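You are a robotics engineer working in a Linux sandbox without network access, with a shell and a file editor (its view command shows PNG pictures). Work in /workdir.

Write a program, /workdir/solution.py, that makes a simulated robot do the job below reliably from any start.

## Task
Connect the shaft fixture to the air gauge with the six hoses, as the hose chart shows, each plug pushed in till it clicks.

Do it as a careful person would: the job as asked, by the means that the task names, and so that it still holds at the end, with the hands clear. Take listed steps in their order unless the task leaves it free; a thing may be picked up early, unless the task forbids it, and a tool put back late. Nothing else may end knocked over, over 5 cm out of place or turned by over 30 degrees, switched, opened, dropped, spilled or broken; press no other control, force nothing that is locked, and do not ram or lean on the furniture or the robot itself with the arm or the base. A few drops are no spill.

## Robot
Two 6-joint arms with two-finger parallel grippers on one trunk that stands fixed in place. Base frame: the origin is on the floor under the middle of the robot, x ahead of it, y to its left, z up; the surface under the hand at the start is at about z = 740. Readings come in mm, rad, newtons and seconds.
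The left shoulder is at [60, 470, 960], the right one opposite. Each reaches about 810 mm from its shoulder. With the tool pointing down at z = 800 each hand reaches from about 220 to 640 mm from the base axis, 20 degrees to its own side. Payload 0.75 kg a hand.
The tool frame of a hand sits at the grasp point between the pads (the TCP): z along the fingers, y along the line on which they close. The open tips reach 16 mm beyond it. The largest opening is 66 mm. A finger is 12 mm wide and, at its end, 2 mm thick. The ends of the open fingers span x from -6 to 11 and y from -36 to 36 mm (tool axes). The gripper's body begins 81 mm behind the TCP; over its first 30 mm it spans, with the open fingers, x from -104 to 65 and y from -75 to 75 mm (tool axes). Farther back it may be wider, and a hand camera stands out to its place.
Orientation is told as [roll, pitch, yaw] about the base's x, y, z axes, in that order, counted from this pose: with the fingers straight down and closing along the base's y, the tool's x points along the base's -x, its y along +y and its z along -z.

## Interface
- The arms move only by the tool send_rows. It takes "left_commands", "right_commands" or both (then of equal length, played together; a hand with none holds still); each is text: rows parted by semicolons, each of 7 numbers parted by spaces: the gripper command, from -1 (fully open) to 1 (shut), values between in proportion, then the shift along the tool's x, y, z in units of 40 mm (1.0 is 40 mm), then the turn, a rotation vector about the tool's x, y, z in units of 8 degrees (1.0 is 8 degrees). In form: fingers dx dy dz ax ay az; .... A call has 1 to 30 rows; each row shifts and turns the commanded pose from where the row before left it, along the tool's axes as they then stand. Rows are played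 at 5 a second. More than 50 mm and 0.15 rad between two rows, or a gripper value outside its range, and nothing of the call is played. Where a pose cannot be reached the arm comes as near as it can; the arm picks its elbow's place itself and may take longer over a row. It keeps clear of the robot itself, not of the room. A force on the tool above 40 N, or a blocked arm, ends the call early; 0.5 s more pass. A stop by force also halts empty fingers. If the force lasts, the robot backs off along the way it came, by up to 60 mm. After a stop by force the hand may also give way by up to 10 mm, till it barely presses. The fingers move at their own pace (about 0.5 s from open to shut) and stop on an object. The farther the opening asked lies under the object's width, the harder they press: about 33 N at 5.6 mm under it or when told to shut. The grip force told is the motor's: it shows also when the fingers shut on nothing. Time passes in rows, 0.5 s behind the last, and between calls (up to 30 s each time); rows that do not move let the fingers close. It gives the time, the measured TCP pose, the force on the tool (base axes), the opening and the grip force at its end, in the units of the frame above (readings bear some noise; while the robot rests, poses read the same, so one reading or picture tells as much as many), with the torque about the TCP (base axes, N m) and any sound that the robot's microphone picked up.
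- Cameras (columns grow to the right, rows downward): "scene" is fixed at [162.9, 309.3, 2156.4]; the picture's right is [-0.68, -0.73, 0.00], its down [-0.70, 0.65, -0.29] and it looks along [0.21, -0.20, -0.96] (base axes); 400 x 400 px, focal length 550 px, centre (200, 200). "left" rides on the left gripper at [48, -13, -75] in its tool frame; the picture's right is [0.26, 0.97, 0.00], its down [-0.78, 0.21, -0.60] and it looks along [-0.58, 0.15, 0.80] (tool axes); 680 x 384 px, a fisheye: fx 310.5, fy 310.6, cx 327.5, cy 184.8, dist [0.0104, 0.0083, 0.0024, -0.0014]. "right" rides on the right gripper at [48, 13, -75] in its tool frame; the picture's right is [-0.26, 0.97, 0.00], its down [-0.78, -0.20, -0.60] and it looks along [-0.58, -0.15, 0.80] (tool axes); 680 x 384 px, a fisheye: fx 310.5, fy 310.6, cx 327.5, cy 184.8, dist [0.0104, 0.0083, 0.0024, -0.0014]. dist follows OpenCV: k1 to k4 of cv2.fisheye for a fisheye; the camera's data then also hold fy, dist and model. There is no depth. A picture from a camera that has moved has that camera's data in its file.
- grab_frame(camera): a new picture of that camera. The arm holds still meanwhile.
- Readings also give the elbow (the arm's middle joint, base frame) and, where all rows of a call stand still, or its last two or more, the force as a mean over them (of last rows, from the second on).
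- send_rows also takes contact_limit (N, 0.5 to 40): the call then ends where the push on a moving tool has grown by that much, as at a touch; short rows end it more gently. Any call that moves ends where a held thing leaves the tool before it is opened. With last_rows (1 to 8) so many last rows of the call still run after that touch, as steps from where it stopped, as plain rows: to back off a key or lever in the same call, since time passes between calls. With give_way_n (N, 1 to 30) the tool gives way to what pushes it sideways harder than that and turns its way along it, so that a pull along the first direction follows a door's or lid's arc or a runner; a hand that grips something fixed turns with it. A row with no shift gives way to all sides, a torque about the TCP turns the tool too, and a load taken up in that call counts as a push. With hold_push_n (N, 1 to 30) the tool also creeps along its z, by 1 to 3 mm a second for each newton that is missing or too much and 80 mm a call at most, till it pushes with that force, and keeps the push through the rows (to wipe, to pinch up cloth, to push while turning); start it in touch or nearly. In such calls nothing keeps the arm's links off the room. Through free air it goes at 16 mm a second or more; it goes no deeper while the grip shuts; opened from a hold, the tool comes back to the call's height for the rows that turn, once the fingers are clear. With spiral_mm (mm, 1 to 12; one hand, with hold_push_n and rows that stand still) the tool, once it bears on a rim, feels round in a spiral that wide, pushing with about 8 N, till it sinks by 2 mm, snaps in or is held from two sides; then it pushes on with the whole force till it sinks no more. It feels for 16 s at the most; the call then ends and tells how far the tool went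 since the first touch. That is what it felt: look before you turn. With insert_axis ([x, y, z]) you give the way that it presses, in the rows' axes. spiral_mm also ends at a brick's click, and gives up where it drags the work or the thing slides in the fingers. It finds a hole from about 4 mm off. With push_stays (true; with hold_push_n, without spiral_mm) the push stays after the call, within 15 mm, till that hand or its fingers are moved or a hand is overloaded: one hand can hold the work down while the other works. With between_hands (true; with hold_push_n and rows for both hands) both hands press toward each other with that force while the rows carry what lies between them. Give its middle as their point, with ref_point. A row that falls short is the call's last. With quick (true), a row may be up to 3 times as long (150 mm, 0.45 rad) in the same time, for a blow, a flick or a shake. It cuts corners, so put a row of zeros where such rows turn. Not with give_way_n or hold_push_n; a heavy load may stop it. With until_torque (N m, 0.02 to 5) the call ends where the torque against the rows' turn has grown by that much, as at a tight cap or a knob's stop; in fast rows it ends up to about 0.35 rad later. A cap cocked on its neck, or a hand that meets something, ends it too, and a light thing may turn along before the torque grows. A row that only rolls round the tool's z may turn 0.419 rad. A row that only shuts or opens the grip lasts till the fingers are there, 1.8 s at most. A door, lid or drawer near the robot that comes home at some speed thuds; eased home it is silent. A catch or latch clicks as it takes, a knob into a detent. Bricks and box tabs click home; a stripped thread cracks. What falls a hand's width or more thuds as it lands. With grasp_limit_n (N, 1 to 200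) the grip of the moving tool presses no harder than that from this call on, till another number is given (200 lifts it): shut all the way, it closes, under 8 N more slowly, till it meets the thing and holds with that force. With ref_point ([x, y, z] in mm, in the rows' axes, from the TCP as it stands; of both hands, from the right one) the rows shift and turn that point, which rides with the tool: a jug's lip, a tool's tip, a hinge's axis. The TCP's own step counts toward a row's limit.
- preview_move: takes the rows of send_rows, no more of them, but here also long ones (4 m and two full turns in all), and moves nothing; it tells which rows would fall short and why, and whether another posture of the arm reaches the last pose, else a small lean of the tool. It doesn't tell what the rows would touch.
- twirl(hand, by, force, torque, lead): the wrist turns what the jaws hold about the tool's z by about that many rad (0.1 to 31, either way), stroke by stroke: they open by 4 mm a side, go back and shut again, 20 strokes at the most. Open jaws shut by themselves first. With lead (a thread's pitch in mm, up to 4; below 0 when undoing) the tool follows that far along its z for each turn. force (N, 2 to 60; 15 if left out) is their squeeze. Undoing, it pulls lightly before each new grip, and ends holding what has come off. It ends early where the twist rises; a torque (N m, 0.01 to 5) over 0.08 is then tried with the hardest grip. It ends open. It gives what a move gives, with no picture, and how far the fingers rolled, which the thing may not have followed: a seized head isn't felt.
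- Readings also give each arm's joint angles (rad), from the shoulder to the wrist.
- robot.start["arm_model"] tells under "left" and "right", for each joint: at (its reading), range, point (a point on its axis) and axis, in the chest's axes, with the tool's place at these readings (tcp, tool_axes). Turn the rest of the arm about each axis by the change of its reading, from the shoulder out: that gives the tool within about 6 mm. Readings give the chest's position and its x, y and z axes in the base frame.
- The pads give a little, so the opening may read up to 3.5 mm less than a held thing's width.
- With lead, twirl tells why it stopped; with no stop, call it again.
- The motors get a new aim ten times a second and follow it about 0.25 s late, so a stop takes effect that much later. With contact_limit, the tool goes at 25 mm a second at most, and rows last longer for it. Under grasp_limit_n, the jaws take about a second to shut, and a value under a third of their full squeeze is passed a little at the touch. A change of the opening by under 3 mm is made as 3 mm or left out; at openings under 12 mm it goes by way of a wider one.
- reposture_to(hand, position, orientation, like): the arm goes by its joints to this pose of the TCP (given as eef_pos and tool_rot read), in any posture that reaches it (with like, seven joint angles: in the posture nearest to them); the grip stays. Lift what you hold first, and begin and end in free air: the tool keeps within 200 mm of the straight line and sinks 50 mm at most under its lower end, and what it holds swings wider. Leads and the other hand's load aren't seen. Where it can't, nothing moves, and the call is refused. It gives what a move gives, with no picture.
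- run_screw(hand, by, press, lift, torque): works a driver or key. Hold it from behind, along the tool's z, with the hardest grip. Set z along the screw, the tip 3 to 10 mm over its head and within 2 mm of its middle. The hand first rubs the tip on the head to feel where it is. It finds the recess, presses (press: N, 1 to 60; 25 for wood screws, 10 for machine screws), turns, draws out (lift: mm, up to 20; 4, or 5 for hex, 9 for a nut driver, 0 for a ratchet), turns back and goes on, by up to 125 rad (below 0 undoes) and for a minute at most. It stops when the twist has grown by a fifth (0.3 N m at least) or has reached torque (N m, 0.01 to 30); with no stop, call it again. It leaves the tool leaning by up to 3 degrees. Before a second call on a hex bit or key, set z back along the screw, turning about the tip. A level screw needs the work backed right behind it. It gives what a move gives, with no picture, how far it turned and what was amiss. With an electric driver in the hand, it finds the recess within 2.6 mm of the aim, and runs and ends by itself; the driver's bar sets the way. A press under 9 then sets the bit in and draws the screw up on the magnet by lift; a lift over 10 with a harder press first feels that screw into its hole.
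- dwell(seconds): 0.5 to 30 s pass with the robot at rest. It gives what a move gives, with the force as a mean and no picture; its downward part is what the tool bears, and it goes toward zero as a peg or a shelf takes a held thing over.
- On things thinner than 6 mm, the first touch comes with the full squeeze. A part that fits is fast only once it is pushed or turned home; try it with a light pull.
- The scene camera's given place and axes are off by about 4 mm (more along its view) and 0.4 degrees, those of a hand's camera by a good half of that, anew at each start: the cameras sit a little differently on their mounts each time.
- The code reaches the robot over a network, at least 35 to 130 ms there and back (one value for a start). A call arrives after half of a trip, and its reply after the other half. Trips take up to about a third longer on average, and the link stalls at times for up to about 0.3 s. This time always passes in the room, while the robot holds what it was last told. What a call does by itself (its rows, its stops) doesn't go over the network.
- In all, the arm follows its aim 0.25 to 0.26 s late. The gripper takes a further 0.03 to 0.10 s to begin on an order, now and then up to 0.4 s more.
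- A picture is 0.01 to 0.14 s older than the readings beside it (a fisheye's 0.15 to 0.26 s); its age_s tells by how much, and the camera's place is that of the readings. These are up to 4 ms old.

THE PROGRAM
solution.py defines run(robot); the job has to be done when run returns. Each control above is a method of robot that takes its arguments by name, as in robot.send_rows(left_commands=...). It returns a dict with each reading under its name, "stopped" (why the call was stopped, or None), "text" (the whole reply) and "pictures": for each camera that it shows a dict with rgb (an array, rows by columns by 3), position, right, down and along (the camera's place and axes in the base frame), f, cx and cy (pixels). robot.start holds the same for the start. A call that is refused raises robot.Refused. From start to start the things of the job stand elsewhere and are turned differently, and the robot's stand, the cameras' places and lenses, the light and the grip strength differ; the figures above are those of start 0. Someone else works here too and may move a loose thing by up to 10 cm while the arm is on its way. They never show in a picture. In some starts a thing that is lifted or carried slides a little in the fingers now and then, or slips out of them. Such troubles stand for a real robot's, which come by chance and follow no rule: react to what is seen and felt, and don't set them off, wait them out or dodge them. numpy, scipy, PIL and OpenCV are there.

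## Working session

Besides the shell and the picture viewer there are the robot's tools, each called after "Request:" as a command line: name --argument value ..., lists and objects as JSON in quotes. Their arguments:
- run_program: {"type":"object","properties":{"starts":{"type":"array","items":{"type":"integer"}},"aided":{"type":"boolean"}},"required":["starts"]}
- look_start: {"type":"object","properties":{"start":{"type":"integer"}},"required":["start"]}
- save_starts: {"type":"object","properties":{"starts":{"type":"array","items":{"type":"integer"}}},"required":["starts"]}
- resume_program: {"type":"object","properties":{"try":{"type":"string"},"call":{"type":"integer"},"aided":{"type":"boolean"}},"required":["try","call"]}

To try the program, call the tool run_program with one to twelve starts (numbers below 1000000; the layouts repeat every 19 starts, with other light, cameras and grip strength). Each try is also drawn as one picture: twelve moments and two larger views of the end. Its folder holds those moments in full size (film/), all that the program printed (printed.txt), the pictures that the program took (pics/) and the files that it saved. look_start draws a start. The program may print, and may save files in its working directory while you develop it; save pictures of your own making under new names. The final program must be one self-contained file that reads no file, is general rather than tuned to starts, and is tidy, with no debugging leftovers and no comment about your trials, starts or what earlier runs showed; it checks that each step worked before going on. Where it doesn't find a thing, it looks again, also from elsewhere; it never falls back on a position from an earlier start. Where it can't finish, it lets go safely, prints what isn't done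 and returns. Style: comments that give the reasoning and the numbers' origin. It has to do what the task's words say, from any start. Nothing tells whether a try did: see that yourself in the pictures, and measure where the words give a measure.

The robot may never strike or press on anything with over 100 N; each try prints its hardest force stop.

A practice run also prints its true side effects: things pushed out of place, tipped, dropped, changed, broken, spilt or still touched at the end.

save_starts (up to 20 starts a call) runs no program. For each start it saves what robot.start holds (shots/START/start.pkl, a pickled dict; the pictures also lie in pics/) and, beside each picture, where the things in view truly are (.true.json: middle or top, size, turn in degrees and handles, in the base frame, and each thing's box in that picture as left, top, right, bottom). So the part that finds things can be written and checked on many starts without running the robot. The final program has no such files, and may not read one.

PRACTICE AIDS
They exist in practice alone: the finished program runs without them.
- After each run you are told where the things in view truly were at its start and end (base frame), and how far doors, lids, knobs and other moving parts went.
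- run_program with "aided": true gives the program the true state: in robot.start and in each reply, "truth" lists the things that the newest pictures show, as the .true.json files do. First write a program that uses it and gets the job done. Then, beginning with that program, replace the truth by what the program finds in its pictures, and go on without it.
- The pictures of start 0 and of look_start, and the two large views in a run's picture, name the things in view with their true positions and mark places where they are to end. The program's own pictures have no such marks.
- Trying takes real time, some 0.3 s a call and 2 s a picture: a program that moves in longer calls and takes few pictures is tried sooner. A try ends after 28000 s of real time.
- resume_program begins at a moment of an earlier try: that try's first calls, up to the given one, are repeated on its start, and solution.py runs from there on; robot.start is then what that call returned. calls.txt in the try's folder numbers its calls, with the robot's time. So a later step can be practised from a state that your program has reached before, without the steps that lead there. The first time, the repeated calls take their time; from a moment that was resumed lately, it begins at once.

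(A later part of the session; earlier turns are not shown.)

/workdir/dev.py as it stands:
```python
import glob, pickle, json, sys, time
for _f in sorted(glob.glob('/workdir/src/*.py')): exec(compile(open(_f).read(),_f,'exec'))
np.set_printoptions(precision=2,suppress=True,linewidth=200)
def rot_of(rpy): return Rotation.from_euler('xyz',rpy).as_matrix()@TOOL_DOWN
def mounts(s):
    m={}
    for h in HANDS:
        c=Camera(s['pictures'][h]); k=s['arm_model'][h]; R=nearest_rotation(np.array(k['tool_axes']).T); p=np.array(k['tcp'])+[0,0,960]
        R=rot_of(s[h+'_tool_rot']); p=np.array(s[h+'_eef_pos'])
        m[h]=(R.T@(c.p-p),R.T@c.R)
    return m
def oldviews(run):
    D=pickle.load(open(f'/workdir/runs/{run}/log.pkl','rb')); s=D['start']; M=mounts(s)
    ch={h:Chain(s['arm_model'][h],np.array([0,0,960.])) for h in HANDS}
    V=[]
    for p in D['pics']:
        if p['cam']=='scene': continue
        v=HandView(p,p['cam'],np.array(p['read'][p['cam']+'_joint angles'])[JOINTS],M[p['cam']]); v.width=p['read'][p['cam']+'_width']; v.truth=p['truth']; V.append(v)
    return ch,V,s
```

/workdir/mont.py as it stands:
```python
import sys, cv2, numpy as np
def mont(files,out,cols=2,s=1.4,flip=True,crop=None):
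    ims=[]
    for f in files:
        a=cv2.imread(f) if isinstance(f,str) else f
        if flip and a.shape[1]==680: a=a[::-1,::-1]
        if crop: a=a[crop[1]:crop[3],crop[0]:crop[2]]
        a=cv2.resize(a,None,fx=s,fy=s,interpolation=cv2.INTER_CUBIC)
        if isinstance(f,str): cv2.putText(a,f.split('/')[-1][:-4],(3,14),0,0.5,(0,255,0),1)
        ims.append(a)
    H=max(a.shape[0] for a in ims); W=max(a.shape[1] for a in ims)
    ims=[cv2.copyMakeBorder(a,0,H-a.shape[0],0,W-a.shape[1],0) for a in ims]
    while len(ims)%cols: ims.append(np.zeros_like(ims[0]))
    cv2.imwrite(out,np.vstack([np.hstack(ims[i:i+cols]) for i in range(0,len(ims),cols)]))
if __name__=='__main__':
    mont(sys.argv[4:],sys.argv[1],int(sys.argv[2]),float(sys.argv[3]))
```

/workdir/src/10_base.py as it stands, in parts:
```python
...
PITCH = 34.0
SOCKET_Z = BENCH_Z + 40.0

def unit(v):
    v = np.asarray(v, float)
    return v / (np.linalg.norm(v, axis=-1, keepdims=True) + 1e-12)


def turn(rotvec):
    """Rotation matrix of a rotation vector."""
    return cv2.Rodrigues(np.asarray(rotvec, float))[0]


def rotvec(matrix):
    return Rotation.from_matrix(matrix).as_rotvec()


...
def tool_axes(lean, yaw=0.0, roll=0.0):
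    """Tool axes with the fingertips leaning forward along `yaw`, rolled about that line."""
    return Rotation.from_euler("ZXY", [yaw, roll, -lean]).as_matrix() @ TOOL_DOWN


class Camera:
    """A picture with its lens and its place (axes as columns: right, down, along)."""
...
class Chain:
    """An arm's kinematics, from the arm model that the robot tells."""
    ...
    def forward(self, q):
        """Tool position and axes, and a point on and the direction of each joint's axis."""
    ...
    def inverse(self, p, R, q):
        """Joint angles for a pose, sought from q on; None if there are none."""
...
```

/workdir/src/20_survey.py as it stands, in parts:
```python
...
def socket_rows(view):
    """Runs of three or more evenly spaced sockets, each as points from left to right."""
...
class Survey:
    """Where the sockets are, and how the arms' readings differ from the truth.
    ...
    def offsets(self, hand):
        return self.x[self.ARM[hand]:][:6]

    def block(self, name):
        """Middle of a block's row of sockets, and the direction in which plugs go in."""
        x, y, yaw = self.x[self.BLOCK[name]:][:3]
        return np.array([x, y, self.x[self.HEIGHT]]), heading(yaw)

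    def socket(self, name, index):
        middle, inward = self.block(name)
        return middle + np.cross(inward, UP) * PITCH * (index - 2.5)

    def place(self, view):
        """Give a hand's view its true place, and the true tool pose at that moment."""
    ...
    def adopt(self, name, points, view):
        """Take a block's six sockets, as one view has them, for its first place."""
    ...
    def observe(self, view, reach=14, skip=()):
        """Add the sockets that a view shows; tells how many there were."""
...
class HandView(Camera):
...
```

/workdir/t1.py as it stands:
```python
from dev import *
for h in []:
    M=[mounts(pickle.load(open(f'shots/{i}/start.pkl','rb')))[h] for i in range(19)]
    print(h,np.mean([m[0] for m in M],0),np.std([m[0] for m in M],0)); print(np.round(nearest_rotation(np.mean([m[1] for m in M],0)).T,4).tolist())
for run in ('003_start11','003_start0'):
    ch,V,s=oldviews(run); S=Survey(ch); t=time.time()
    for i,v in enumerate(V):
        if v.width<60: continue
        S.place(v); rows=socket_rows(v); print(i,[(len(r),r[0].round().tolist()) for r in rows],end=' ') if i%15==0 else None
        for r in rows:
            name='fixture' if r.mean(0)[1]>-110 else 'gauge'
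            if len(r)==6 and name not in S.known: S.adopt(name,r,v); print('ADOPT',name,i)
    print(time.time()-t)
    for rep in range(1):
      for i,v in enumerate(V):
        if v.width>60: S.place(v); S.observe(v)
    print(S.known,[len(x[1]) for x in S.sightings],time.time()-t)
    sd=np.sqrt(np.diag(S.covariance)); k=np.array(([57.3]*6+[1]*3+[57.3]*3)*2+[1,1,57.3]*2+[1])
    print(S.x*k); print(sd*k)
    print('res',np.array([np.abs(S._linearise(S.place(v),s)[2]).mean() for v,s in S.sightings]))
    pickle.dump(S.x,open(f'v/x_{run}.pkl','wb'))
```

View /workdir/v/a.png

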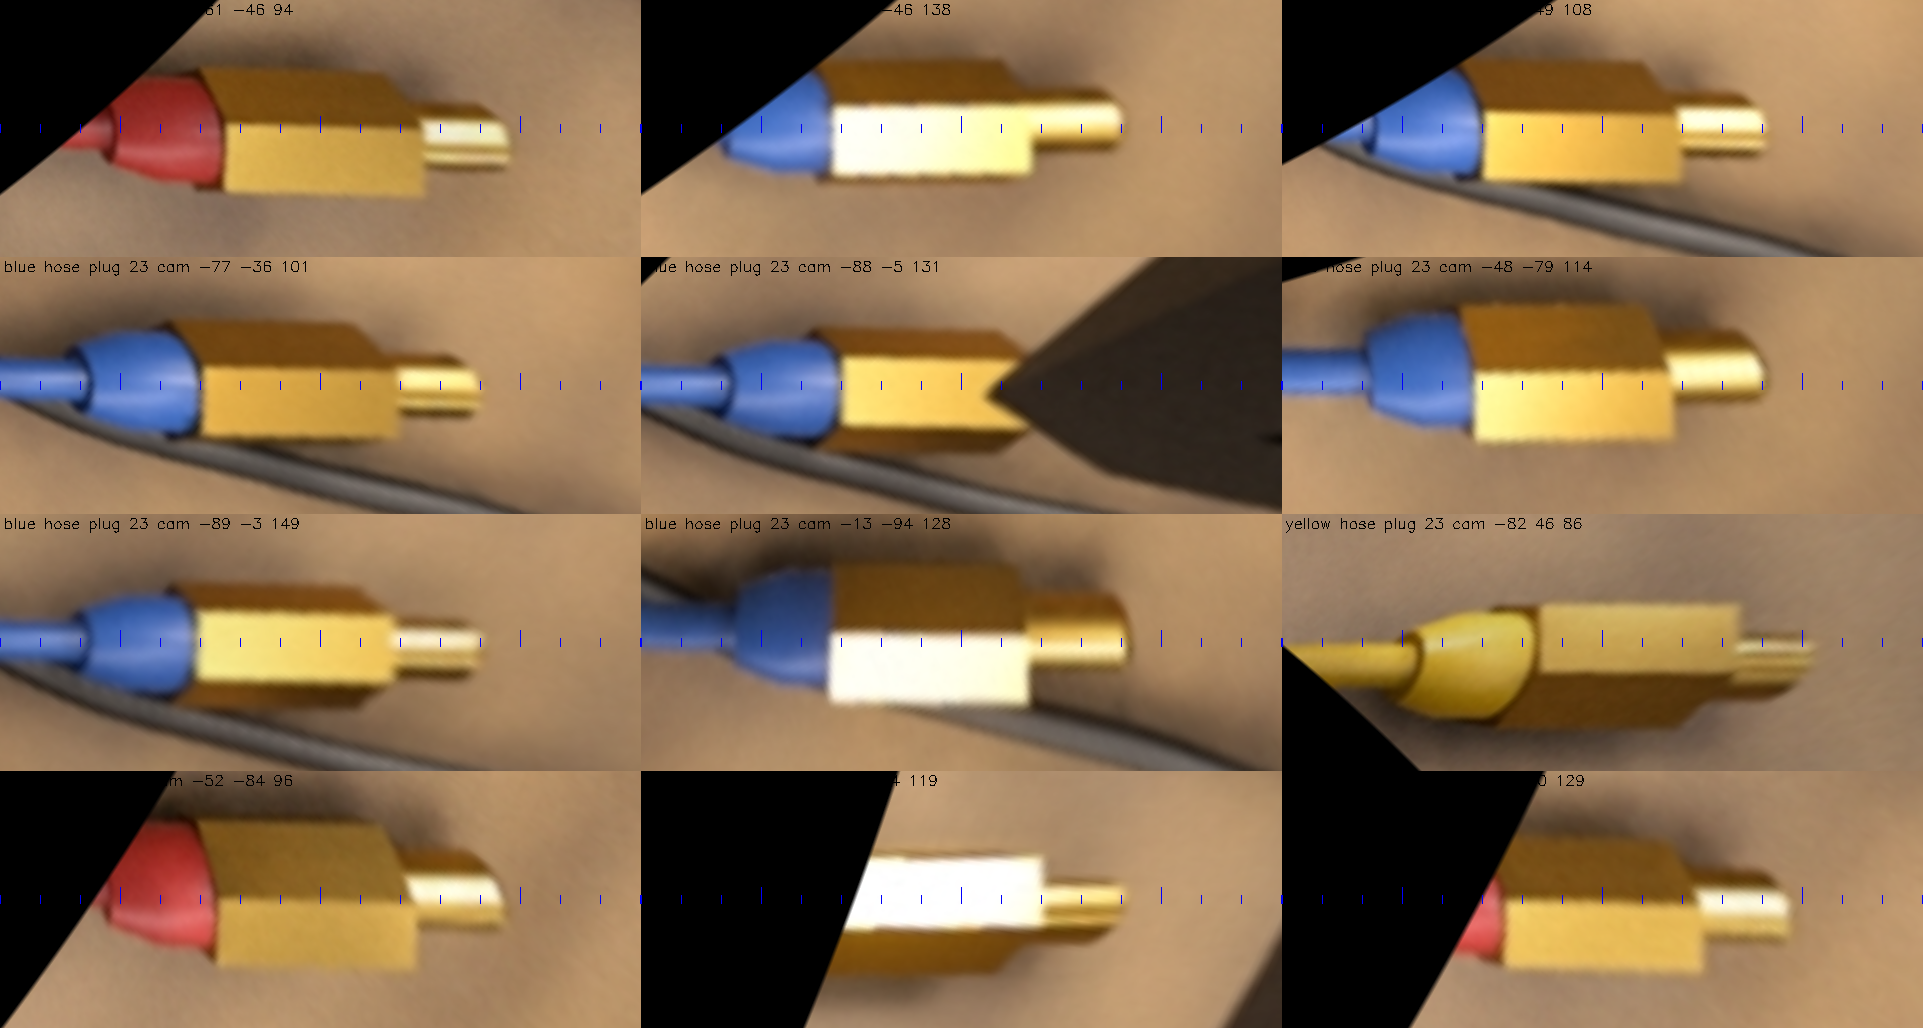

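```bash
cd /workdir; cat > src/30_arm.py <<'EOF'
def axes_of(rpy):
    return Rotation.from_euler("xyz", rpy).as_matrix() @ TOOL_DOWN


class Arm:
    """One arm, moved in true coordinates: the survey's offsets are taken out of each aim."""

    def __init__(self, rig, hand):
        self.rig, self.hand = rig, hand
        self.chain = rig.survey.chains[hand]
        self.aim = self.read_pose()
        self.opening = 66.0
        p, R = self.aim
        camera = Camera(rig.robot.start["pictures"][hand])
        self.mount = R.T @ (camera.p - p), R.T @ camera.R

    def reading(self, name):
        return self.rig.readings[f"{self.hand}_{name}"]

    @property
    def q(self):
        return np.array(self.reading("joint angles"))[JOINTS]

    def read_pose(self):
        return np.array(self.reading("eef_pos"), float), axes_of(self.reading("tool_rot"))

    def pose(self):
        """The tool's true position and axes."""
        p, R = self.read_pose()
        read_p, read_R, _, _ = self.chain.forward(self.q)
        true_p, true_R, _, _ = self.chain.forward(self.q + self.rig.survey.offsets(self.hand))
        change = true_R @ read_R.T
        return true_p + change @ (p - read_p), change @ R

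    def solve(self, p, R):
        """Joint readings at which the tool truly has this pose; None if out of reach."""
        shoulder, wrist = self.chain.points[1], p - 200 * R[:, 2]
        side = 1 if self.hand == "left" else -1
        azimuth = -side * np.arctan2(*(wrist - shoulder)[1::-1])
        q = self.chain.inverse(p, R, [azimuth, 0.4, 1.6, -0.5 * azimuth, 0.9, 1.3 * azimuth])
        return None if q is None else q - self.rig.survey.offsets(self.hand)

    def rows_to(self, p, R, step):
        """Rows that lead the aim in a straight line to a pose given as it would read."""
        start_p, start_R = self.aim
        twist = rotvec(start_R.T @ R)
        count = int(max(1, np.ceil(np.linalg.norm(p - start_p) / step), np.ceil(np.linalg.norm(twist) / 0.12)))
        self.aim = p, R
        return [np.r_[(start_R @ turn(twist * i / count)).T @ (p - start_p), twist] / count for i in range(count)]

    def play(self, rows, rest=0, **options):
        grip = 1 - self.opening / 33
        rows = list(rows) + [np.zeros(6)] * rest
        for first in range(0, len(rows), 30):
            text = ";".join(" ".join(f"{x:.5f}" for x in (grip, *(row[:3] / 40), *(np.degrees(row[3:]) / 8)))
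                            for row in rows[first:first + 30])
            reply = self.rig.robot.send_rows(**{f"{self.hand}_commands": text}, **options)
            self.rig.readings = reply
            if reply["stopped"]:
                self.aim = self.read_pose()
                break
        return reply

    def move(self, *poses, step=30, rest=1, **options):
        rows = []
        for p, R in poses:
            rows += self.rows_to(*self.chain.forward(self.solve(p, R))[:2], step)
        return self.play(rows, rest, **options)

    def shift(self, by, twist=np.zeros(3), step=30, rest=1, **options):
        """Move the aim by a true shift and turn (base axes)."""
        into_read = self.read_pose()[1] @ self.pose()[1].T
        p, R = self.aim
        return self.play(self.rows_to(p + into_read @ by, turn(into_read @ twist) @ R, step), rest, **options)

    def grip(self, opening, rest=3, **options):
        self.opening = opening
        return self.play([], rest, **options)

    def look(self):
        data = self.rig.robot.grab_frame(camera=self.hand)["pictures"][self.hand]
        view = HandView(data, self.hand, self.q, self.mount)
        view.width = self.reading("width")
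        return self.rig.survey.place(view)


class Rig:
    def __init__(self, robot):
        self.robot, self.readings = robot, robot.start
        chest = np.array([0.0, 0.0, 960.0])
        self.survey = Survey({h: Chain(robot.start["arm_model"][h], chest) for h in HANDS})
        self.arms = {h: Arm(self, h) for h in HANDS}
EOF
cat >> dev.py <<'EOF'
class Rec:
    """Wraps the robot, records every call and picture."""
    def __init__(s,robot):
        s.r=robot; s.start=robot.start; s.Refused=robot.Refused; s.calls=[]; s.f=open('out.txt','w',buffering=1)
    def __getattr__(s,n):
        def f(**k):
            r=getattr(s.r,n)(**k); s.calls.append((n,k,{a:b for a,b in r.items() if a!='pictures'})); return r
        return f
    def log(s,*a): print(f'[{len(s.calls)}]',*a,file=s.f)
def status(arm):
    p,R=arm.pose(); r=arm.rig.readings; a=arm.aim[0]-arm.read_pose()[0]
    return f"{arm.hand[0]} t={r['clock']} p={p.round(1)} rpy={np.degrees(Rotation.from_matrix(R@TOOL_DOWN).as_euler('xyz')).round(1)} aim-read={a.round(1)} F={arm.reading('force')} w={arm.reading('width')} g={arm.reading('gripper_force')} {r['stopped'] or ''} "+str({k:v for k,v in r.items() if not k.startswith(('left_','right_','chest','left j','right j')) and k not in('text','truth','pictures','clock','stopped')} or '')
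def keep(rig,views,name='views.pkl'):
    pickle.dump({'x':rig.survey.x,'start':{k:v for k,v in rig.robot.start.items() if k!='pictures'},'views':[v.__dict__ for v in views],'calls':rig.robot.calls},open(name,'wb'))
def load(run):
    D=pickle.load(open(f'/workdir/runs/{run}/views.pkl','rb')); V=[]
    for d in D['views']:
        v=HandView.__new__(HandView); v.__dict__=d; V.append(v)
    S=Survey({h:Chain(D['start']['arm_model'][h],np.array([0,0,960.])) for h in HANDS}); S.x=D['x']; S.known={'fixture','gauge'}
    return S,V,D
EOF
cat > solution.py <<'EOF'
import sys; sys.path.insert(0,'/workdir')
from dev import *
D=np.radians
def run(robot):
    robot=Rec(robot); rig=Rig(robot); L,Rr=rig.arms['left'],rig.arms['right']; S=rig.survey; log=robot.log; V=[]
    Rr.move((np.array([280,-380,950.]),tool_axes(D(10))))
    try:
        for p,a in (((330,10,850),(30,-8,0)),((340,25,830),(30,-8,0)),((420,90,810),(30,-20,0)),((430,20,800),(30,10,10)),((350,-20,900),(25,-25,-15)),((400,200,820),(20,-45,0)),((470,60,810),(15,0,0))):
            L.move((np.array(p,float),tool_axes(*D(a))),rest=2); v=L.look(); V.append(v)
            if not S.known:
                rows=socket_rows(v); log([len(r) for r in rows])
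                for r in rows:
                    if len(r)==6 and r.mean(0)[1]>-110: S.adopt('fixture',r,v)
            else: log(S.observe(v),S.x[:12],S.x[24:27])
        log(np.sqrt(np.diag(S.covariance))[:12].round(3))
        c=np.array([402,96,747.]); a=unit([402-379,96-102,0]); yaw=np.arctan2(a[1],a[0]); lean=D(25)
        R=tool_axes(lean,yaw); g=c-a*3-[2,0,0]
        tip=np.array([4,0,16.]); 
        p=g-R@tip; p[2]=740+2+16*np.cos(lean)+9*np.sin(lean)
        L.opening=34
        L.move((p+[0,0,60],R)); log(status(L)); V.append(L.look())
        L.move((p+[0,0,12],R),step=15); log(status(L))
        for i in range(3):
            q,Rq=L.pose(); L.shift(p+[0,0,10]-q,rotvec(R@Rq.T)); log(status(L))
        V.append(L.look())
        L.shift(p-L.pose()[0],step=4); log(status(L))
        L.shift(p-L.pose()[0],step=4); log(status(L)); V.append(L.look())
        L.grip(0,5); log(status(L)); V.append(L.look())
        L.shift(np.array([0,0,40.]),step=15); log(status(L)); V.append(L.look())
        s=S.socket('fixture',0); inw=S.block('fixture')[1]; R2=tool_axes(lean,np.arctan2(inw[1],inw[0]))
        off=R.T@(g-p)
        p2=s-inw*(28+20)-R2@off
        L.move((p2,R2),step=15); log(status(L))
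        for i in range(5):
            q,Rq=L.pose(); L.shift(p2-q,rotvec(R2@Rq.T)); log(status(L),(L.pose()[0]-p2).round(1))
        V.append(L.look())
        p2=p2+inw*15
        for i in range(5):
            q,Rq=L.pose(); L.shift(p2-q,rotvec(R2@Rq.T),step=5); log(status(L),(L.pose()[0]-p2).round(1))
        V.append(L.look())
        ax=L.pose()[1].T@inw
        r=L.play([],10,hold_push_n=25,spiral_mm=4,insert_axis=[float(x) for x in ax]); log(status(L),(L.pose()[0]-p2).round(1)); log(r['text'][-900:])
        V.append(L.look())
        L.play([],2); log(status(L))
        L.grip(26,4); log(status(L)); V.append(L.look()); L.aim=L.read_pose()
        L.shift(-R2[:,2]*40,step=15); log(status(L)); V.append(L.look())
        L.opening=66; L.move((np.array([400,90,850.]),tool_axes(D(20)))); V.append(L.look())
    finally: keep(rig,V)
EOF
```

```text
(no output)
```

Request:
run_program --starts '[0]'

```text
start 0: the program ran to its end; ended at 67 s after 51 calls; force stops 0; side effects: none; picture: runs/004_start0/film.png
truly, at the start (base frame, mm): red air hose middle [270.0, 98.0, 743.0]; red hose plug middle [402.0, 96.0, 747.0], turned 176.0 degrees; red hose plug middle [389.0, 42.0, 747.0], turned 162.0 degrees; blue air hose middle [292.0, -97.0, 747.0]; blue hose plug middle [425.0, -127.0, 747.0], turned -23.0 degrees; blue hose plug middle [393.0, -174.0, 747.0], turned 98.0 degrees; yellow air hose middle [427.0, 235.0, 743.0]; yellow hose plug middle [551.0, 281.0, 747.0], turned -171.0 degrees; yellow hose plug middle [559.0, 225.0, 747.0], turned -172.0 degrees; green air hose middle [428.0, -361.0, 743.0]; green hose plug middle [557.0, -391.0, 747.0], turned 159.0 degrees; green hose plug middle [533.0, -442.0, 747.0], turned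 145.0 degrees; black air hose middle [338.0, -85.0, 744.0]; black hose plug middle [446.0, -9.0, 747.0], turned 123.0 degrees; black hose plug middle [469.0, -61.0, 747.0], turned 134.0 degrees; white air hose middle [331.0, -269.0, 743.0]
truly, at the end (base frame, mm): red air hose middle [369.0, 142.0, 755.0]; red hose plug middle [519.0, 114.0, 785.0], turned 86.0 degrees; red hose plug middle [400.0, 18.0, 747.0], turned -158.0 degrees; blue air hose middle [292.0, -97.0, 747.0]; blue hose plug middle [425.0, -127.0, 747.0], turned -23.0 degrees; blue hose plug middle [393.0, -174.0, 747.0], turned 98.0 degrees; yellow air hose middle [427.0, 235.0, 743.0]; yellow hose plug middle [551.0, 281.0, 747.0], turned -171.0 degrees; yellow hose plug middle [559.0, 225.0, 747.0], turned -170.0 degrees; green air hose middle [428.0, -361.0, 743.0]; green hose plug middle [557.0, -391.0, 747.0], turned 159.0 degrees; green hose plug middle [533.0, -442.0, 747.0], turned 145.0 degrees; black air hose middle [338.0, -85.0, 744.0]; black hose plug middle [446.0, -9.0, 747.0], turned 123.0 degrees; black hose plug middle [469.0, -61.0, 747.0], turned 134.0 degrees; white air hose middle [331.0, -269.0, 743.0]
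```

```bash
cd /workdir; cut -c1-260 runs/004_start0/out.txt; python3 -c "
from dev import *
from mont import mont
S,V,D=load('004_start0')
mont([v.rgb[:,:,::-1].copy() for v in V[7:]],'v/a.png',3,1.6,crop=(140,60,540,384))
"
```

```text
[3] [5]
[5] [6]
[7] 5 [-0.    0.   -0.   -0.01 -0.02  0.01  1.78  0.88 -0.14  0.   -0.   -0.  ] [543.52  33.72  -0.01]
[9] 4 [ 0.    0.   -0.   -0.01 -0.02  0.01  1.26 -2.24 -0.95 -0.   -0.    0.  ] [542.11  31.21   0.01]
[11] 2 [ 0.    0.01  0.   -0.02 -0.03  0.02  1.09 -1.43 -2.47 -0.01 -0.   -0.  ] [541.92  30.93   0.  ]
[13] 6 [ 0.    0.01 -0.   -0.02 -0.03  0.02  1.38 -1.48 -2.39 -0.01  0.   -0.  ] [541.89  30.86   0.  ]
[15] 4 [ 0.    0.01 -0.   -0.02 -0.03  0.02  0.83 -0.84 -2.56 -0.01 -0.   -0.  ] [542.45  31.18   0.  ]
[15] [0.03 0.   0.   0.   0.   0.01 1.03 1.52 1.31 0.   0.   0.01]
[16] l t=19.2 p=[395.8 100.  814.2] rpy=[  0.6 -24.2 -14.7] aim-read=[-1.7 -2.4  6. ] F=[3.7, -6.0, -2.6] w=33.9 g=0.1  
[18] l t=20.8 p=[398.5  97.4 777.7] rpy=[ -0.2 -25.6 -14.1] aim-read=[-4.4  0.1 -5.4] F=[0.6, 0.1, 2.5] w=33.9 g=0.1  
[19] l t=21.8 p=[394.   97.3 770.6] rpy=[ -0.3 -24.9 -14.5] aim-read=[-4.5  0.5 -5.7] F=[0.5, -0.3, 2.3] w=33.9 g=0.0  
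[20] l t=22.8 p=[393.8  97.3 770.3] rpy=[ -0.3 -24.9 -14.6] aim-read=[-4.2  0.8 -5.7] F=[-0.7, -0.5, 2.6] w=33.9 g=0.0  
[21] l t=23.7 p=[393.6  98.6 768.9] rpy=[  0.5 -25.  -14.8] aim-read=[-3.8 -0.3 -4.3] F=[-0.1, 1.8, 2.5] w=33.9 g=0.1  
[23] l t=25.1 p=[392.8  99.1 760.5] rpy=[  0.5 -24.7 -14.8] aim-read=[-2.8 -1.6 -4.6] F=[-0.8, 3.3, 2.4] w=33.9 g=0.1  
[24] l t=26.1 p=[393.1  98.8 758.9] rpy=[  0.6 -24.7 -14.8] aim-read=[-1.9 -2.9 -3.2] F=[-3.2, 5.3, 3.1] w=33.9 g=0.0  
[26] l t=27.9 p=[393.3  99.2 758.8] rpy=[  0.8 -24.6 -14.8] aim-read=[-2.  -3.3 -3.2] F=[-4.2, 5.0, 1.7] w=14.6 g=32.9  
[28] l t=29.4 p=[391.5 100.2 787.4] rpy=[  1.3 -24.  -15. ] aim-read=[ 1.  -5.1  8.5] F=[1.0, -1.6, -3.2] w=14.6 g=33.1  
[30] l t=31.6 p=[487.6 115.3 794.3] rpy=[  0.2 -24.8  -0.2] aim-read=[ 3.4  0.7 -0.9] F=[-5.6, 5.6, 1.4] w=14.6 g=32.9  
[31] l t=32.5 p=[490.2 116.1 793.6] rpy=[ -0.  -24.9   0.4] aim-read=[ 4.2  0.7 -1.2] F=[-6.6, 5.4, 1.3] w=14.6 g=32.9   [-0.8  0.1  0.2]
[32] l t=33.5 p=[491.2 115.  793.7] rpy=[ -0.  -24.9   0.4] aim-read=[ 4.   1.8 -1.7] F=[-5.8, 5.4, 0.5] w=14.6 g=32.4   [ 0.2 -1.   0.4]
[33] l t=34.5 p=[491.2 115.  793.6] rpy=[ -0.  -24.9   0.4] aim-read=[ 3.8  2.8 -1.9] F=[-5.0, 4.6, 1.8] w=14.6 g=32.9   [ 0.2 -1.   0.3]
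[34] l t=35.5 p=[492.3 114.7 791.5] rpy=[ -0.6 -25.2   0.3] aim-read=[ 2.4  4.  -0. ] F=[1.7, -2.7, 0.1] w=14.6 g=33.0   [ 1.3 -1.3 -1.8]
[35] l t=36.4 p=[491.6 118.1 790.9] rpy=[  0.4 -24.9  -0.1] aim-read=[1.9 1.9 2.4] F=[1.2, -2.1, -0.7] w=14.6 g=33.1   [ 0.6  2.1 -2.4]
[37] l t=37.8 p=[503.3 115.7 796.3] rpy=[  0.2 -25.1   0.3] aim-read=[ 4.9  2.4 -0.9] F=[-6.7, 6.3, 0.4] w=14.6 g=32.9   [-2.7 -0.3  2.9]
[38] l t=38.8 p=[504.8 116.1 794.5] rpy=[ -0.1 -24.6   0.3] aim-read=[ 6.1  2.5 -2.1] F=[-6.9, 5.6, 2.6] w=14.6 g=33.0   [-1.3  0.1  1.2]
[39] l t=39.9 p=[505.6 116.2 792.8] rpy=[  0.2 -24.9  -0. ] aim-read=[ 6.5  2.4 -1.6] F=[-7.6, 4.8, 4.0] w=14.6 g=33.0   [-0.4  0.1 -0.5]
[40] l t=40.9 p=[505.6 116.2 792.7] rpy=[  0.2 -25.   -0. ] aim-read=[ 6.9  2.2 -0.9] F=[-7.9, 5.1, 3.5] w=14.6 g=33.5   [-0.4  0.1 -0.6]
[41] l t=41.9 p=[505.6 115.9 792.3] rpy=[  0.  -24.9   0.2] aim-read=[7.3 2.4 0.1] F=[-6.2, 2.6, 2.7] w=14.6 g=33.5   [-0.4 -0.2 -1.1]
[43] l t=60.2 p=[533.2 117.9 800.7] rpy=[ -3.  -21.5  -1.8] aim-read=[0. 0. 0.] F=[-2.0, 1.6, 3.4] w=12.6 g=32.9 stopped in row 10 (left hand): it sank and bears again, or is held from two sides; the commanded pose is now the measured one {'the left tool went 
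[43] an force: [-16.0, 3.25, 3.13]
left_wrist_torque: [-0.01, -0.08, 0.09]
left_width: 12.6
left_gripper_force: 32.9
left_joint angles: [0.703, 0.803, 0.0, 1.237, -0.25, 0.815, 0.805]
left_elbow: [256.2, 304.0, 1125.7]
right_eef_pos: [281.8, -377.1, 950.6]
right_tool_rot: [0.009, -0.175, -0.005]
right_force: [1.0, -1.5, 0.8]
right_mean force: [3.58, 3.13, 0.98]
right_wrist_torque: [0.01, 0.11, 0.01]
right_width: 66.1
right_gripper_force: 0.0
right_joint angles: [0.454, -0.429, 0.0, 2.377, -0.08, 1.035, 0.492]
right_elbow: [-3.9, -500.9, 1257.8]
left joints allow a turn about the tool's z of: [3.84, -2.269]
the left tool went since the first touch: [26.8, 2.5, 10.2]
chest position: [-0.2, 0.1, 960.2]
chest axes: [[1.0, 0.0, 0.0001], [0.0, 1.0, 0.0], [-0.0001, 0.0, 1.0]]
stopped in row 10 (left hand): it sank and bears again, or is held from two sides; the commanded pose is now the measured one
[45] l t=61.2 p=[533.2 117.9 800.7] rpy=[ -3.  -21.5  -1.8] aim-read=[0. 0. 0.] F=[-5.7, 3.6, 3.2] w=12.6 g=33.0  
[46] l t=63.4 p=[532.3 118.2 800.4] rpy=[ -2.8 -21.3  -1.7] aim-read=[ 0.9 -0.3  0.2] F=[-3.9, 2.4, -0.3] w=25.8 g=0.1  
[48] l t=64.8 p=[519.2 119.6 829.3] rpy=[ -2.8 -21.3  -1.8] aim-read=[-2.7 -2.   7.9] F=[7.7, -6.5, -2.3] w=25.8 g=0.0  
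```

View /workdir/v/a.png

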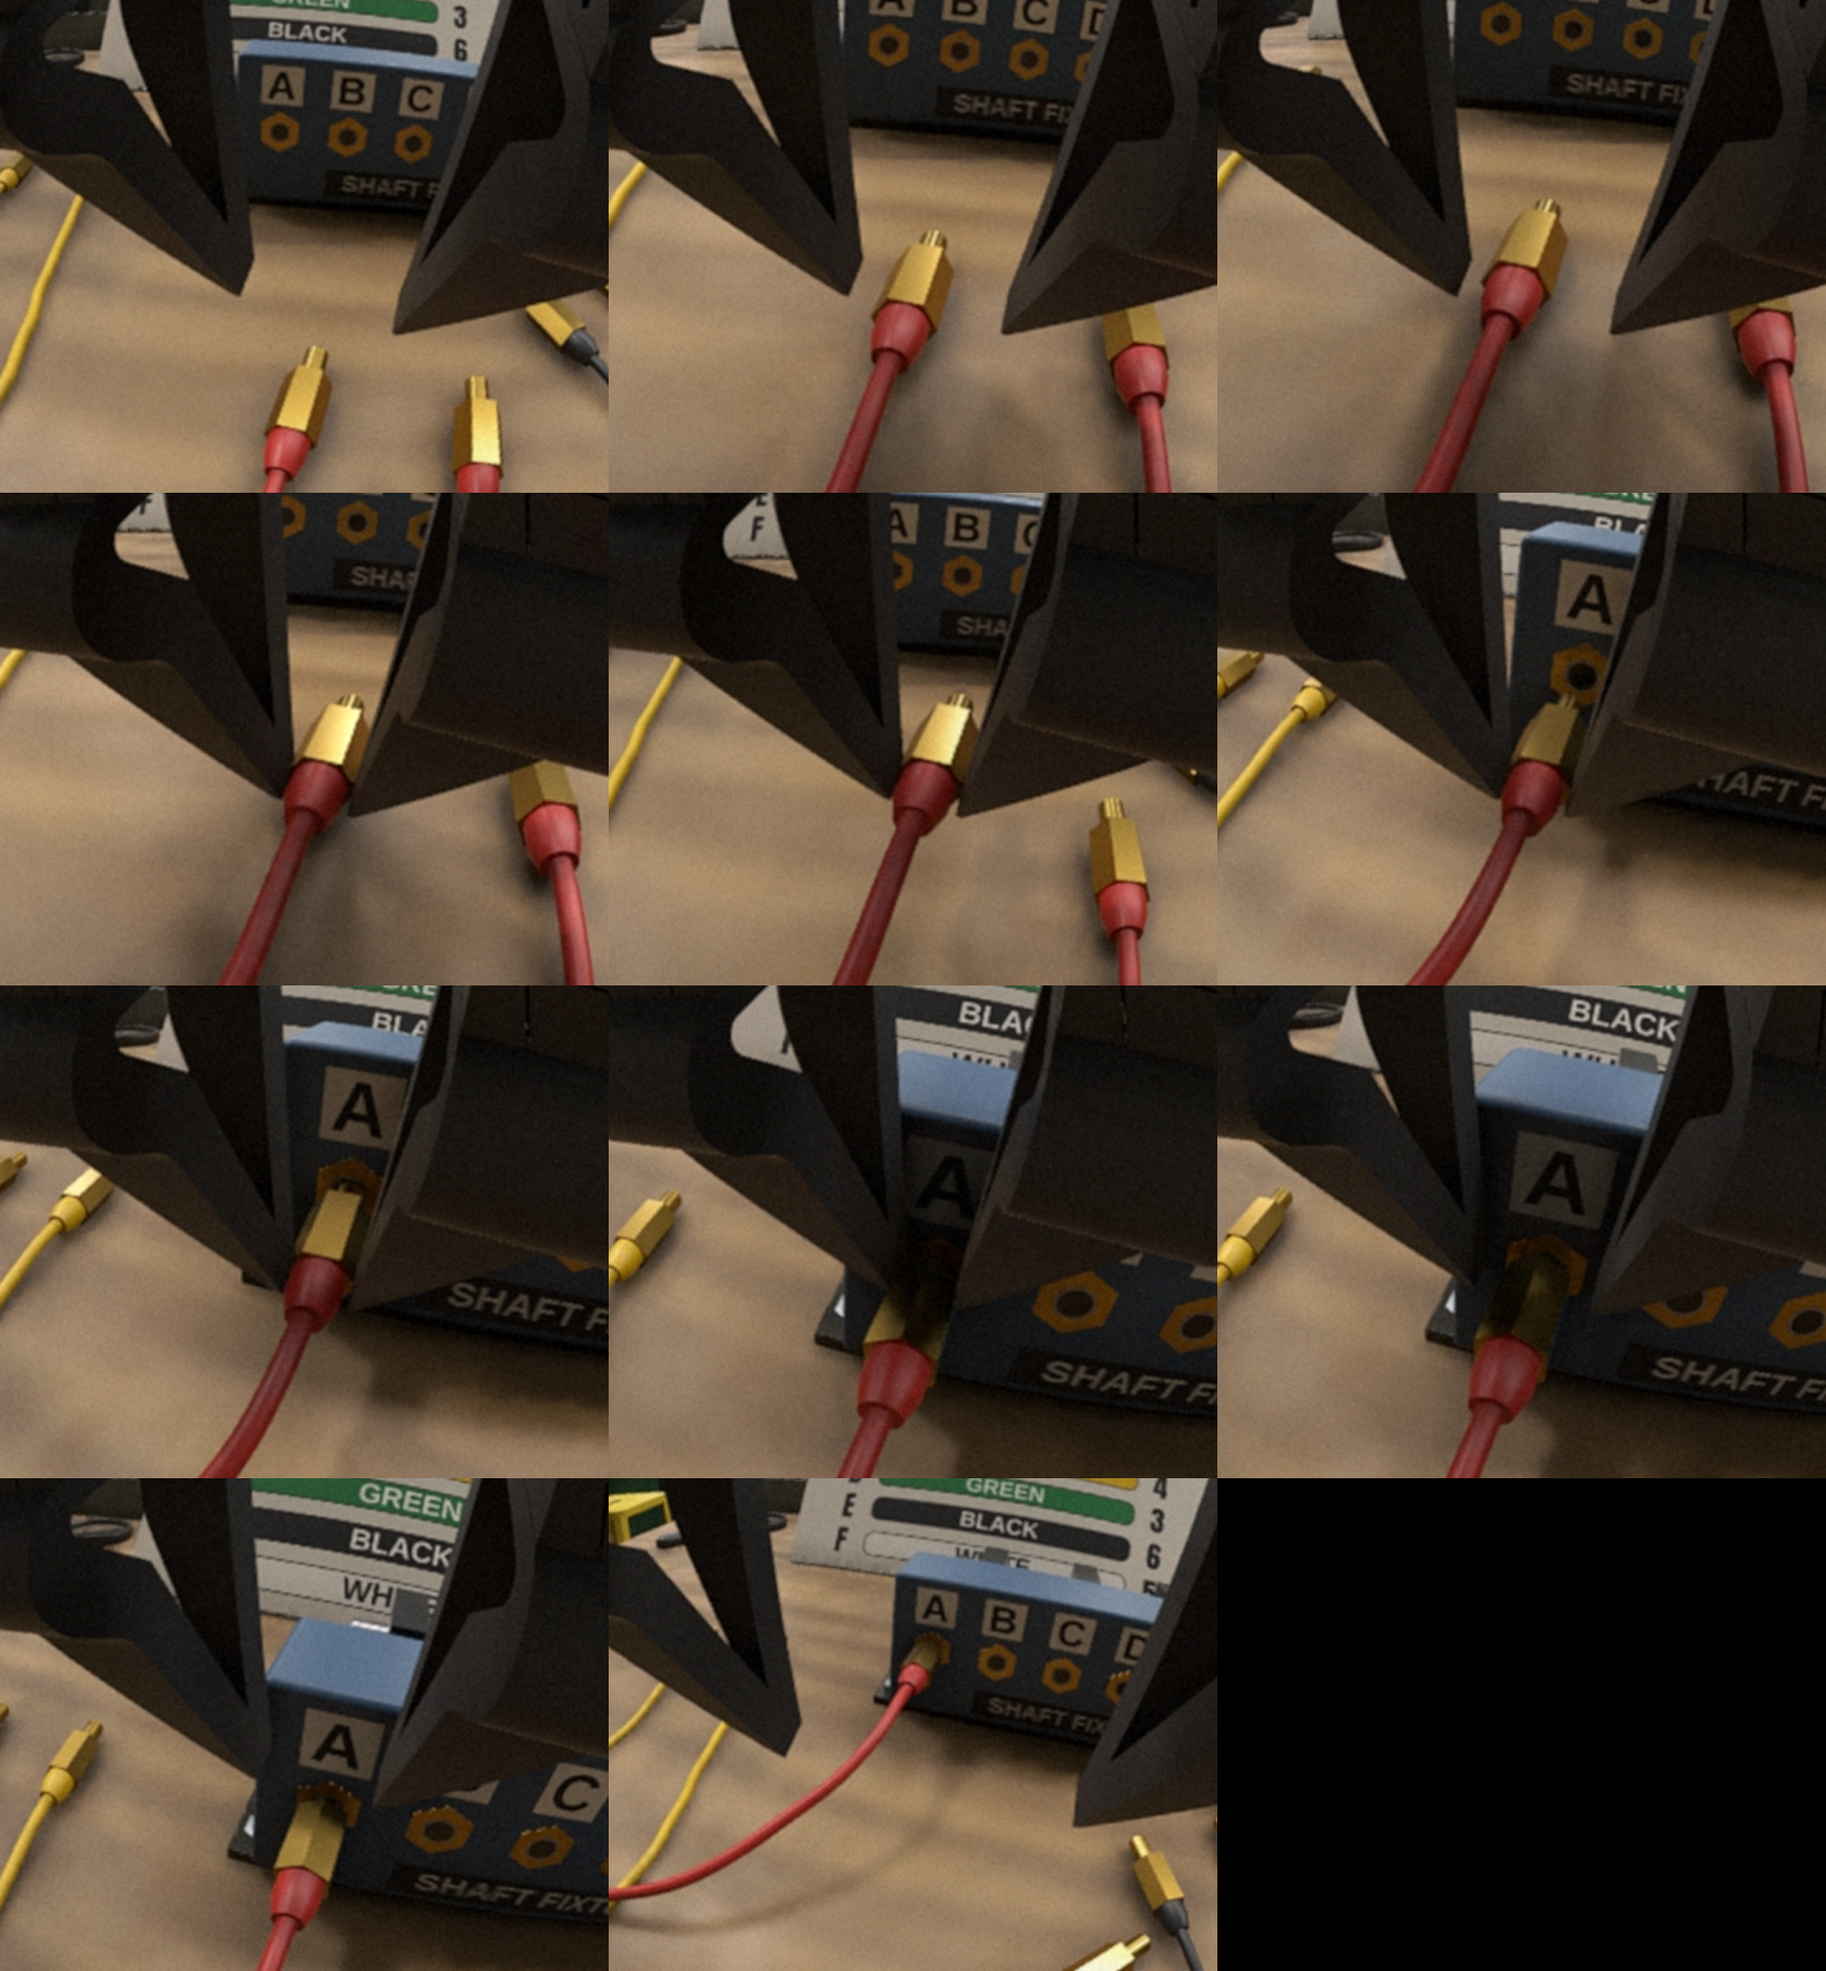

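```bash
cd /workdir; python3 -c "
from dev import *
from mont import mont
S,V,D=load('004_start0')
for n,k,r in D['calls']:
    if 'sound' in r['text'] or 'click' in r['text'] or 'spiral_mm' in k: print(n,[ (a,b) for a,b in r.items() if not a.startswith(('left_','right_','text','chest'))])
g=lambda v:(255*(v.rgb[:,:,::-1]/255.)**0.55).astype(np.uint8)
mont([g(v) for v in (V[11],V[12],V[13],V[14],V[15],V[16])],'v/a.png',3,4,crop=(270,150,420,330))
"
```

```text
send_rows [('stopped', 'stopped in row 10 (left hand): it sank and bears again, or is held from two sides; the commanded pose is now the measured one'), ('clock', 60.2), ("left joints allow a turn about the tool's z of", [3.84, -2.269]), ('the left tool went since the first touch', [26.8, 2.5, 10.2]), ('stopped in row 10 (left hand)', 'it sank and bears again, or is held from two sides; the commanded pose is now the measured one')]
```

View /workdir/v/a.png

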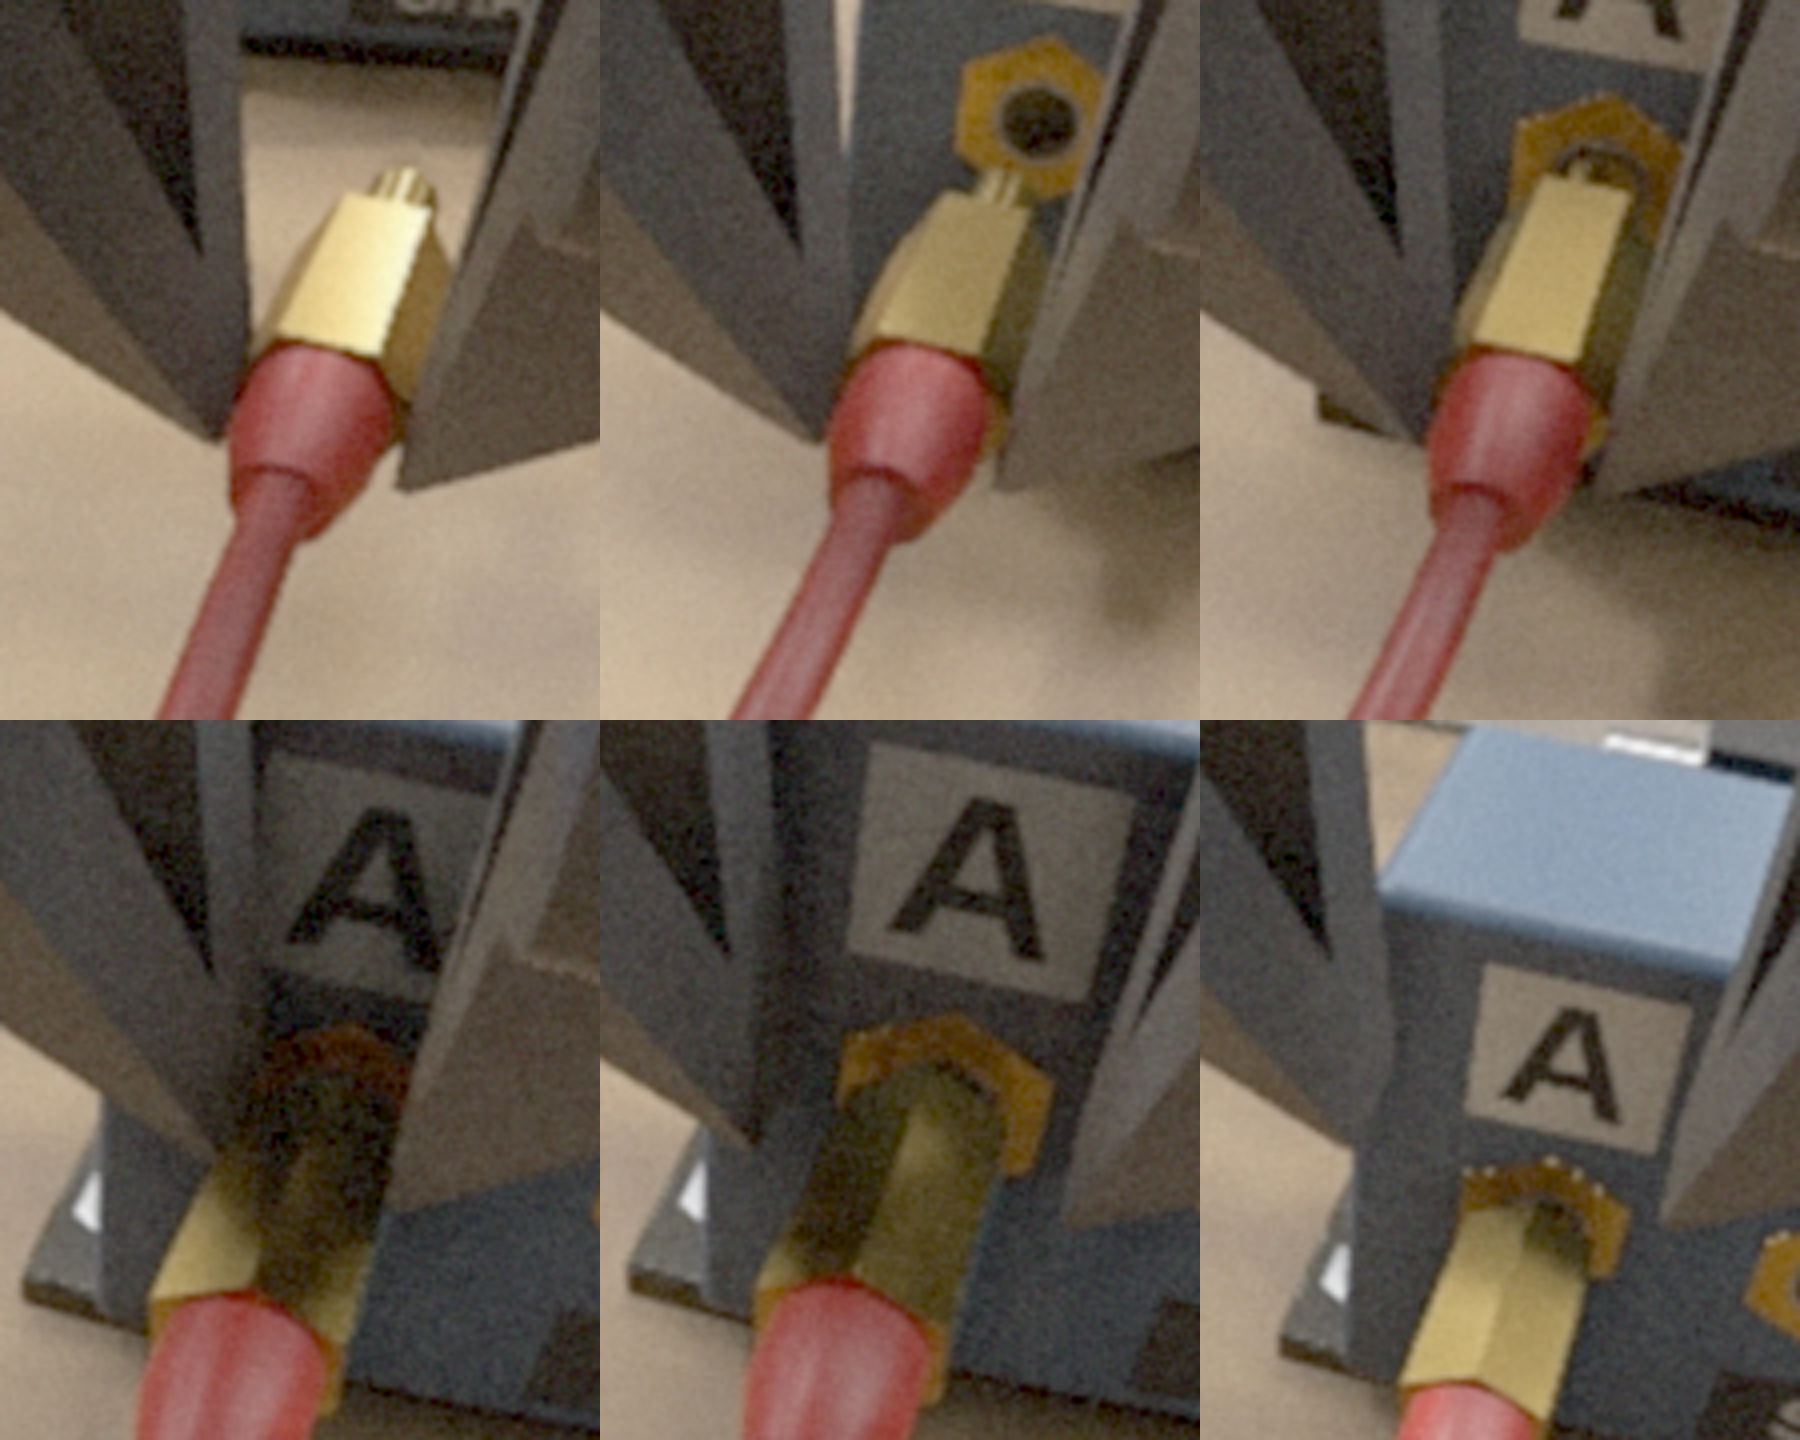

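```bash
cd /workdir; sed -i 's/SOCKET_Z = BENCH_Z + 40.0/SOCKET_Z = BENCH_Z + 45.0/' src/10_base.py; python3 t1.py | grep -A1 '^\[ ' | grep -v res | cut -c1-250; python3 - <<'EOF'
s=open('solution.py').read()
a=s.index("        p2=p2+inw*15"); b=s.index("        L.play([],2)")
s=s[:a]+"""        p2=p2+inw*15
        for i in range(4):
            q,Rq=L.pose(); L.shift(p2-q,rotvec(R2@Rq.T),step=5); log(status(L),(L.pose()[0]-p2).round(1))
        V.append(L.look())
        for i in range(20):
            e=p2-L.pose()[0]; e-=inw*(e@inw)
            r=L.shift(inw*2.5+0.6*e,rest=2); log(status(L),(L.pose()[0]-p2).round(1),r['left_mean force'])
            if i%3==2: V.append(L.look())
            if 'click' in r['text'] or r['stopped'] or r['left_mean force'][0]<-38: break
        V.append(L.look()); L.aim=L.read_pose()
"""+s[b:]
s=s.replace("740+2+16","740+1+16").replace("g=c-a*3-[2,0,0]","g=c-a*3+[2,0,0]")
open('solution.py','w').write(s)
EOF
```

```text
[   1.95    0.43   -0.17   -3.64   -2.07   -2.4     0.71    0.39   -4.48   -0.06    0.09    0.04   -0.97    0.01    0.13    1.21    1.52    5.68   -7.04    0.17    1.84   -0.03   -0.28    0.07
  534.59   24.22   -0.67  531.56 -231.92   -0.71  784.77]
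--
[   1.22    0.17   -0.07   -1.05   -1.82    0.94   -0.02   -0.03   -3.99   -0.35   -0.07   -0.02   -1.21    0.2    -0.31    1.11    2.89    2.57   -2.91    1.18   -0.05    0.06   -0.08    0.03
  533.65   21.35   -0.87  529.9  -234.67   -0.84  785.08]
```

Request:
run_program --starts '[0]' --aided true

```text
start 0: the program ran to its end; ended at 71 s after 75 calls; force stops 0; side effects: none; picture: runs/005_start0/film.png
truly, at the start (base frame, mm): red air hose middle [270.0, 98.0, 743.0]; red hose plug middle [402.0, 96.0, 747.0], turned 176.0 degrees; red hose plug middle [389.0, 42.0, 747.0], turned 162.0 degrees; blue air hose middle [292.0, -97.0, 747.0]; blue hose plug middle [425.0, -127.0, 747.0], turned -23.0 degrees; blue hose plug middle [393.0, -174.0, 747.0], turned 98.0 degrees; yellow air hose middle [427.0, 235.0, 743.0]; yellow hose plug middle [551.0, 281.0, 747.0], turned -171.0 degrees; yellow hose plug middle [559.0, 225.0, 747.0], turned -172.0 degrees; green air hose middle [428.0, -361.0, 743.0]; green hose plug middle [557.0, -391.0, 747.0], turned 159.0 degrees; green hose plug middle [533.0, -442.0, 747.0], turned 145.0 degrees; black air hose middle [338.0, -85.0, 744.0]; black hose plug middle [446.0, -9.0, 747.0], turned 123.0 degrees; black hose plug middle [469.0, -61.0, 747.0], turned 134.0 degrees; white air hose middle [331.0, -269.0, 743.0]
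truly, at the end (base frame, mm): red air hose middle [375.0, 151.0, 755.0]; red hose plug middle [524.0, 113.0, 785.0], turned 86.0 degrees; red hose plug middle [395.0, 30.0, 747.0], turned -154.0 degrees; blue air hose middle [292.0, -97.0, 747.0]; blue hose plug middle [425.0, -127.0, 747.0], turned -23.0 degrees; blue hose plug middle [393.0, -174.0, 747.0], turned 98.0 degrees; yellow air hose middle [427.0, 235.0, 743.0]; yellow hose plug middle [551.0, 281.0, 747.0], turned -171.0 degrees; yellow hose plug middle [559.0, 225.0, 747.0], turned -171.0 degrees; green air hose middle [428.0, -361.0, 743.0]; green hose plug middle [557.0, -391.0, 747.0], turned 159.0 degrees; green hose plug middle [533.0, -442.0, 747.0], turned 145.0 degrees; black air hose middle [338.0, -85.0, 744.0]; black hose plug middle [446.0, -9.0, 747.0], turned 123.0 degrees; black hose plug middle [469.0, -61.0, 747.0], turned 134.0 degrees; white air hose middle [331.0, -269.0, 743.0]
```

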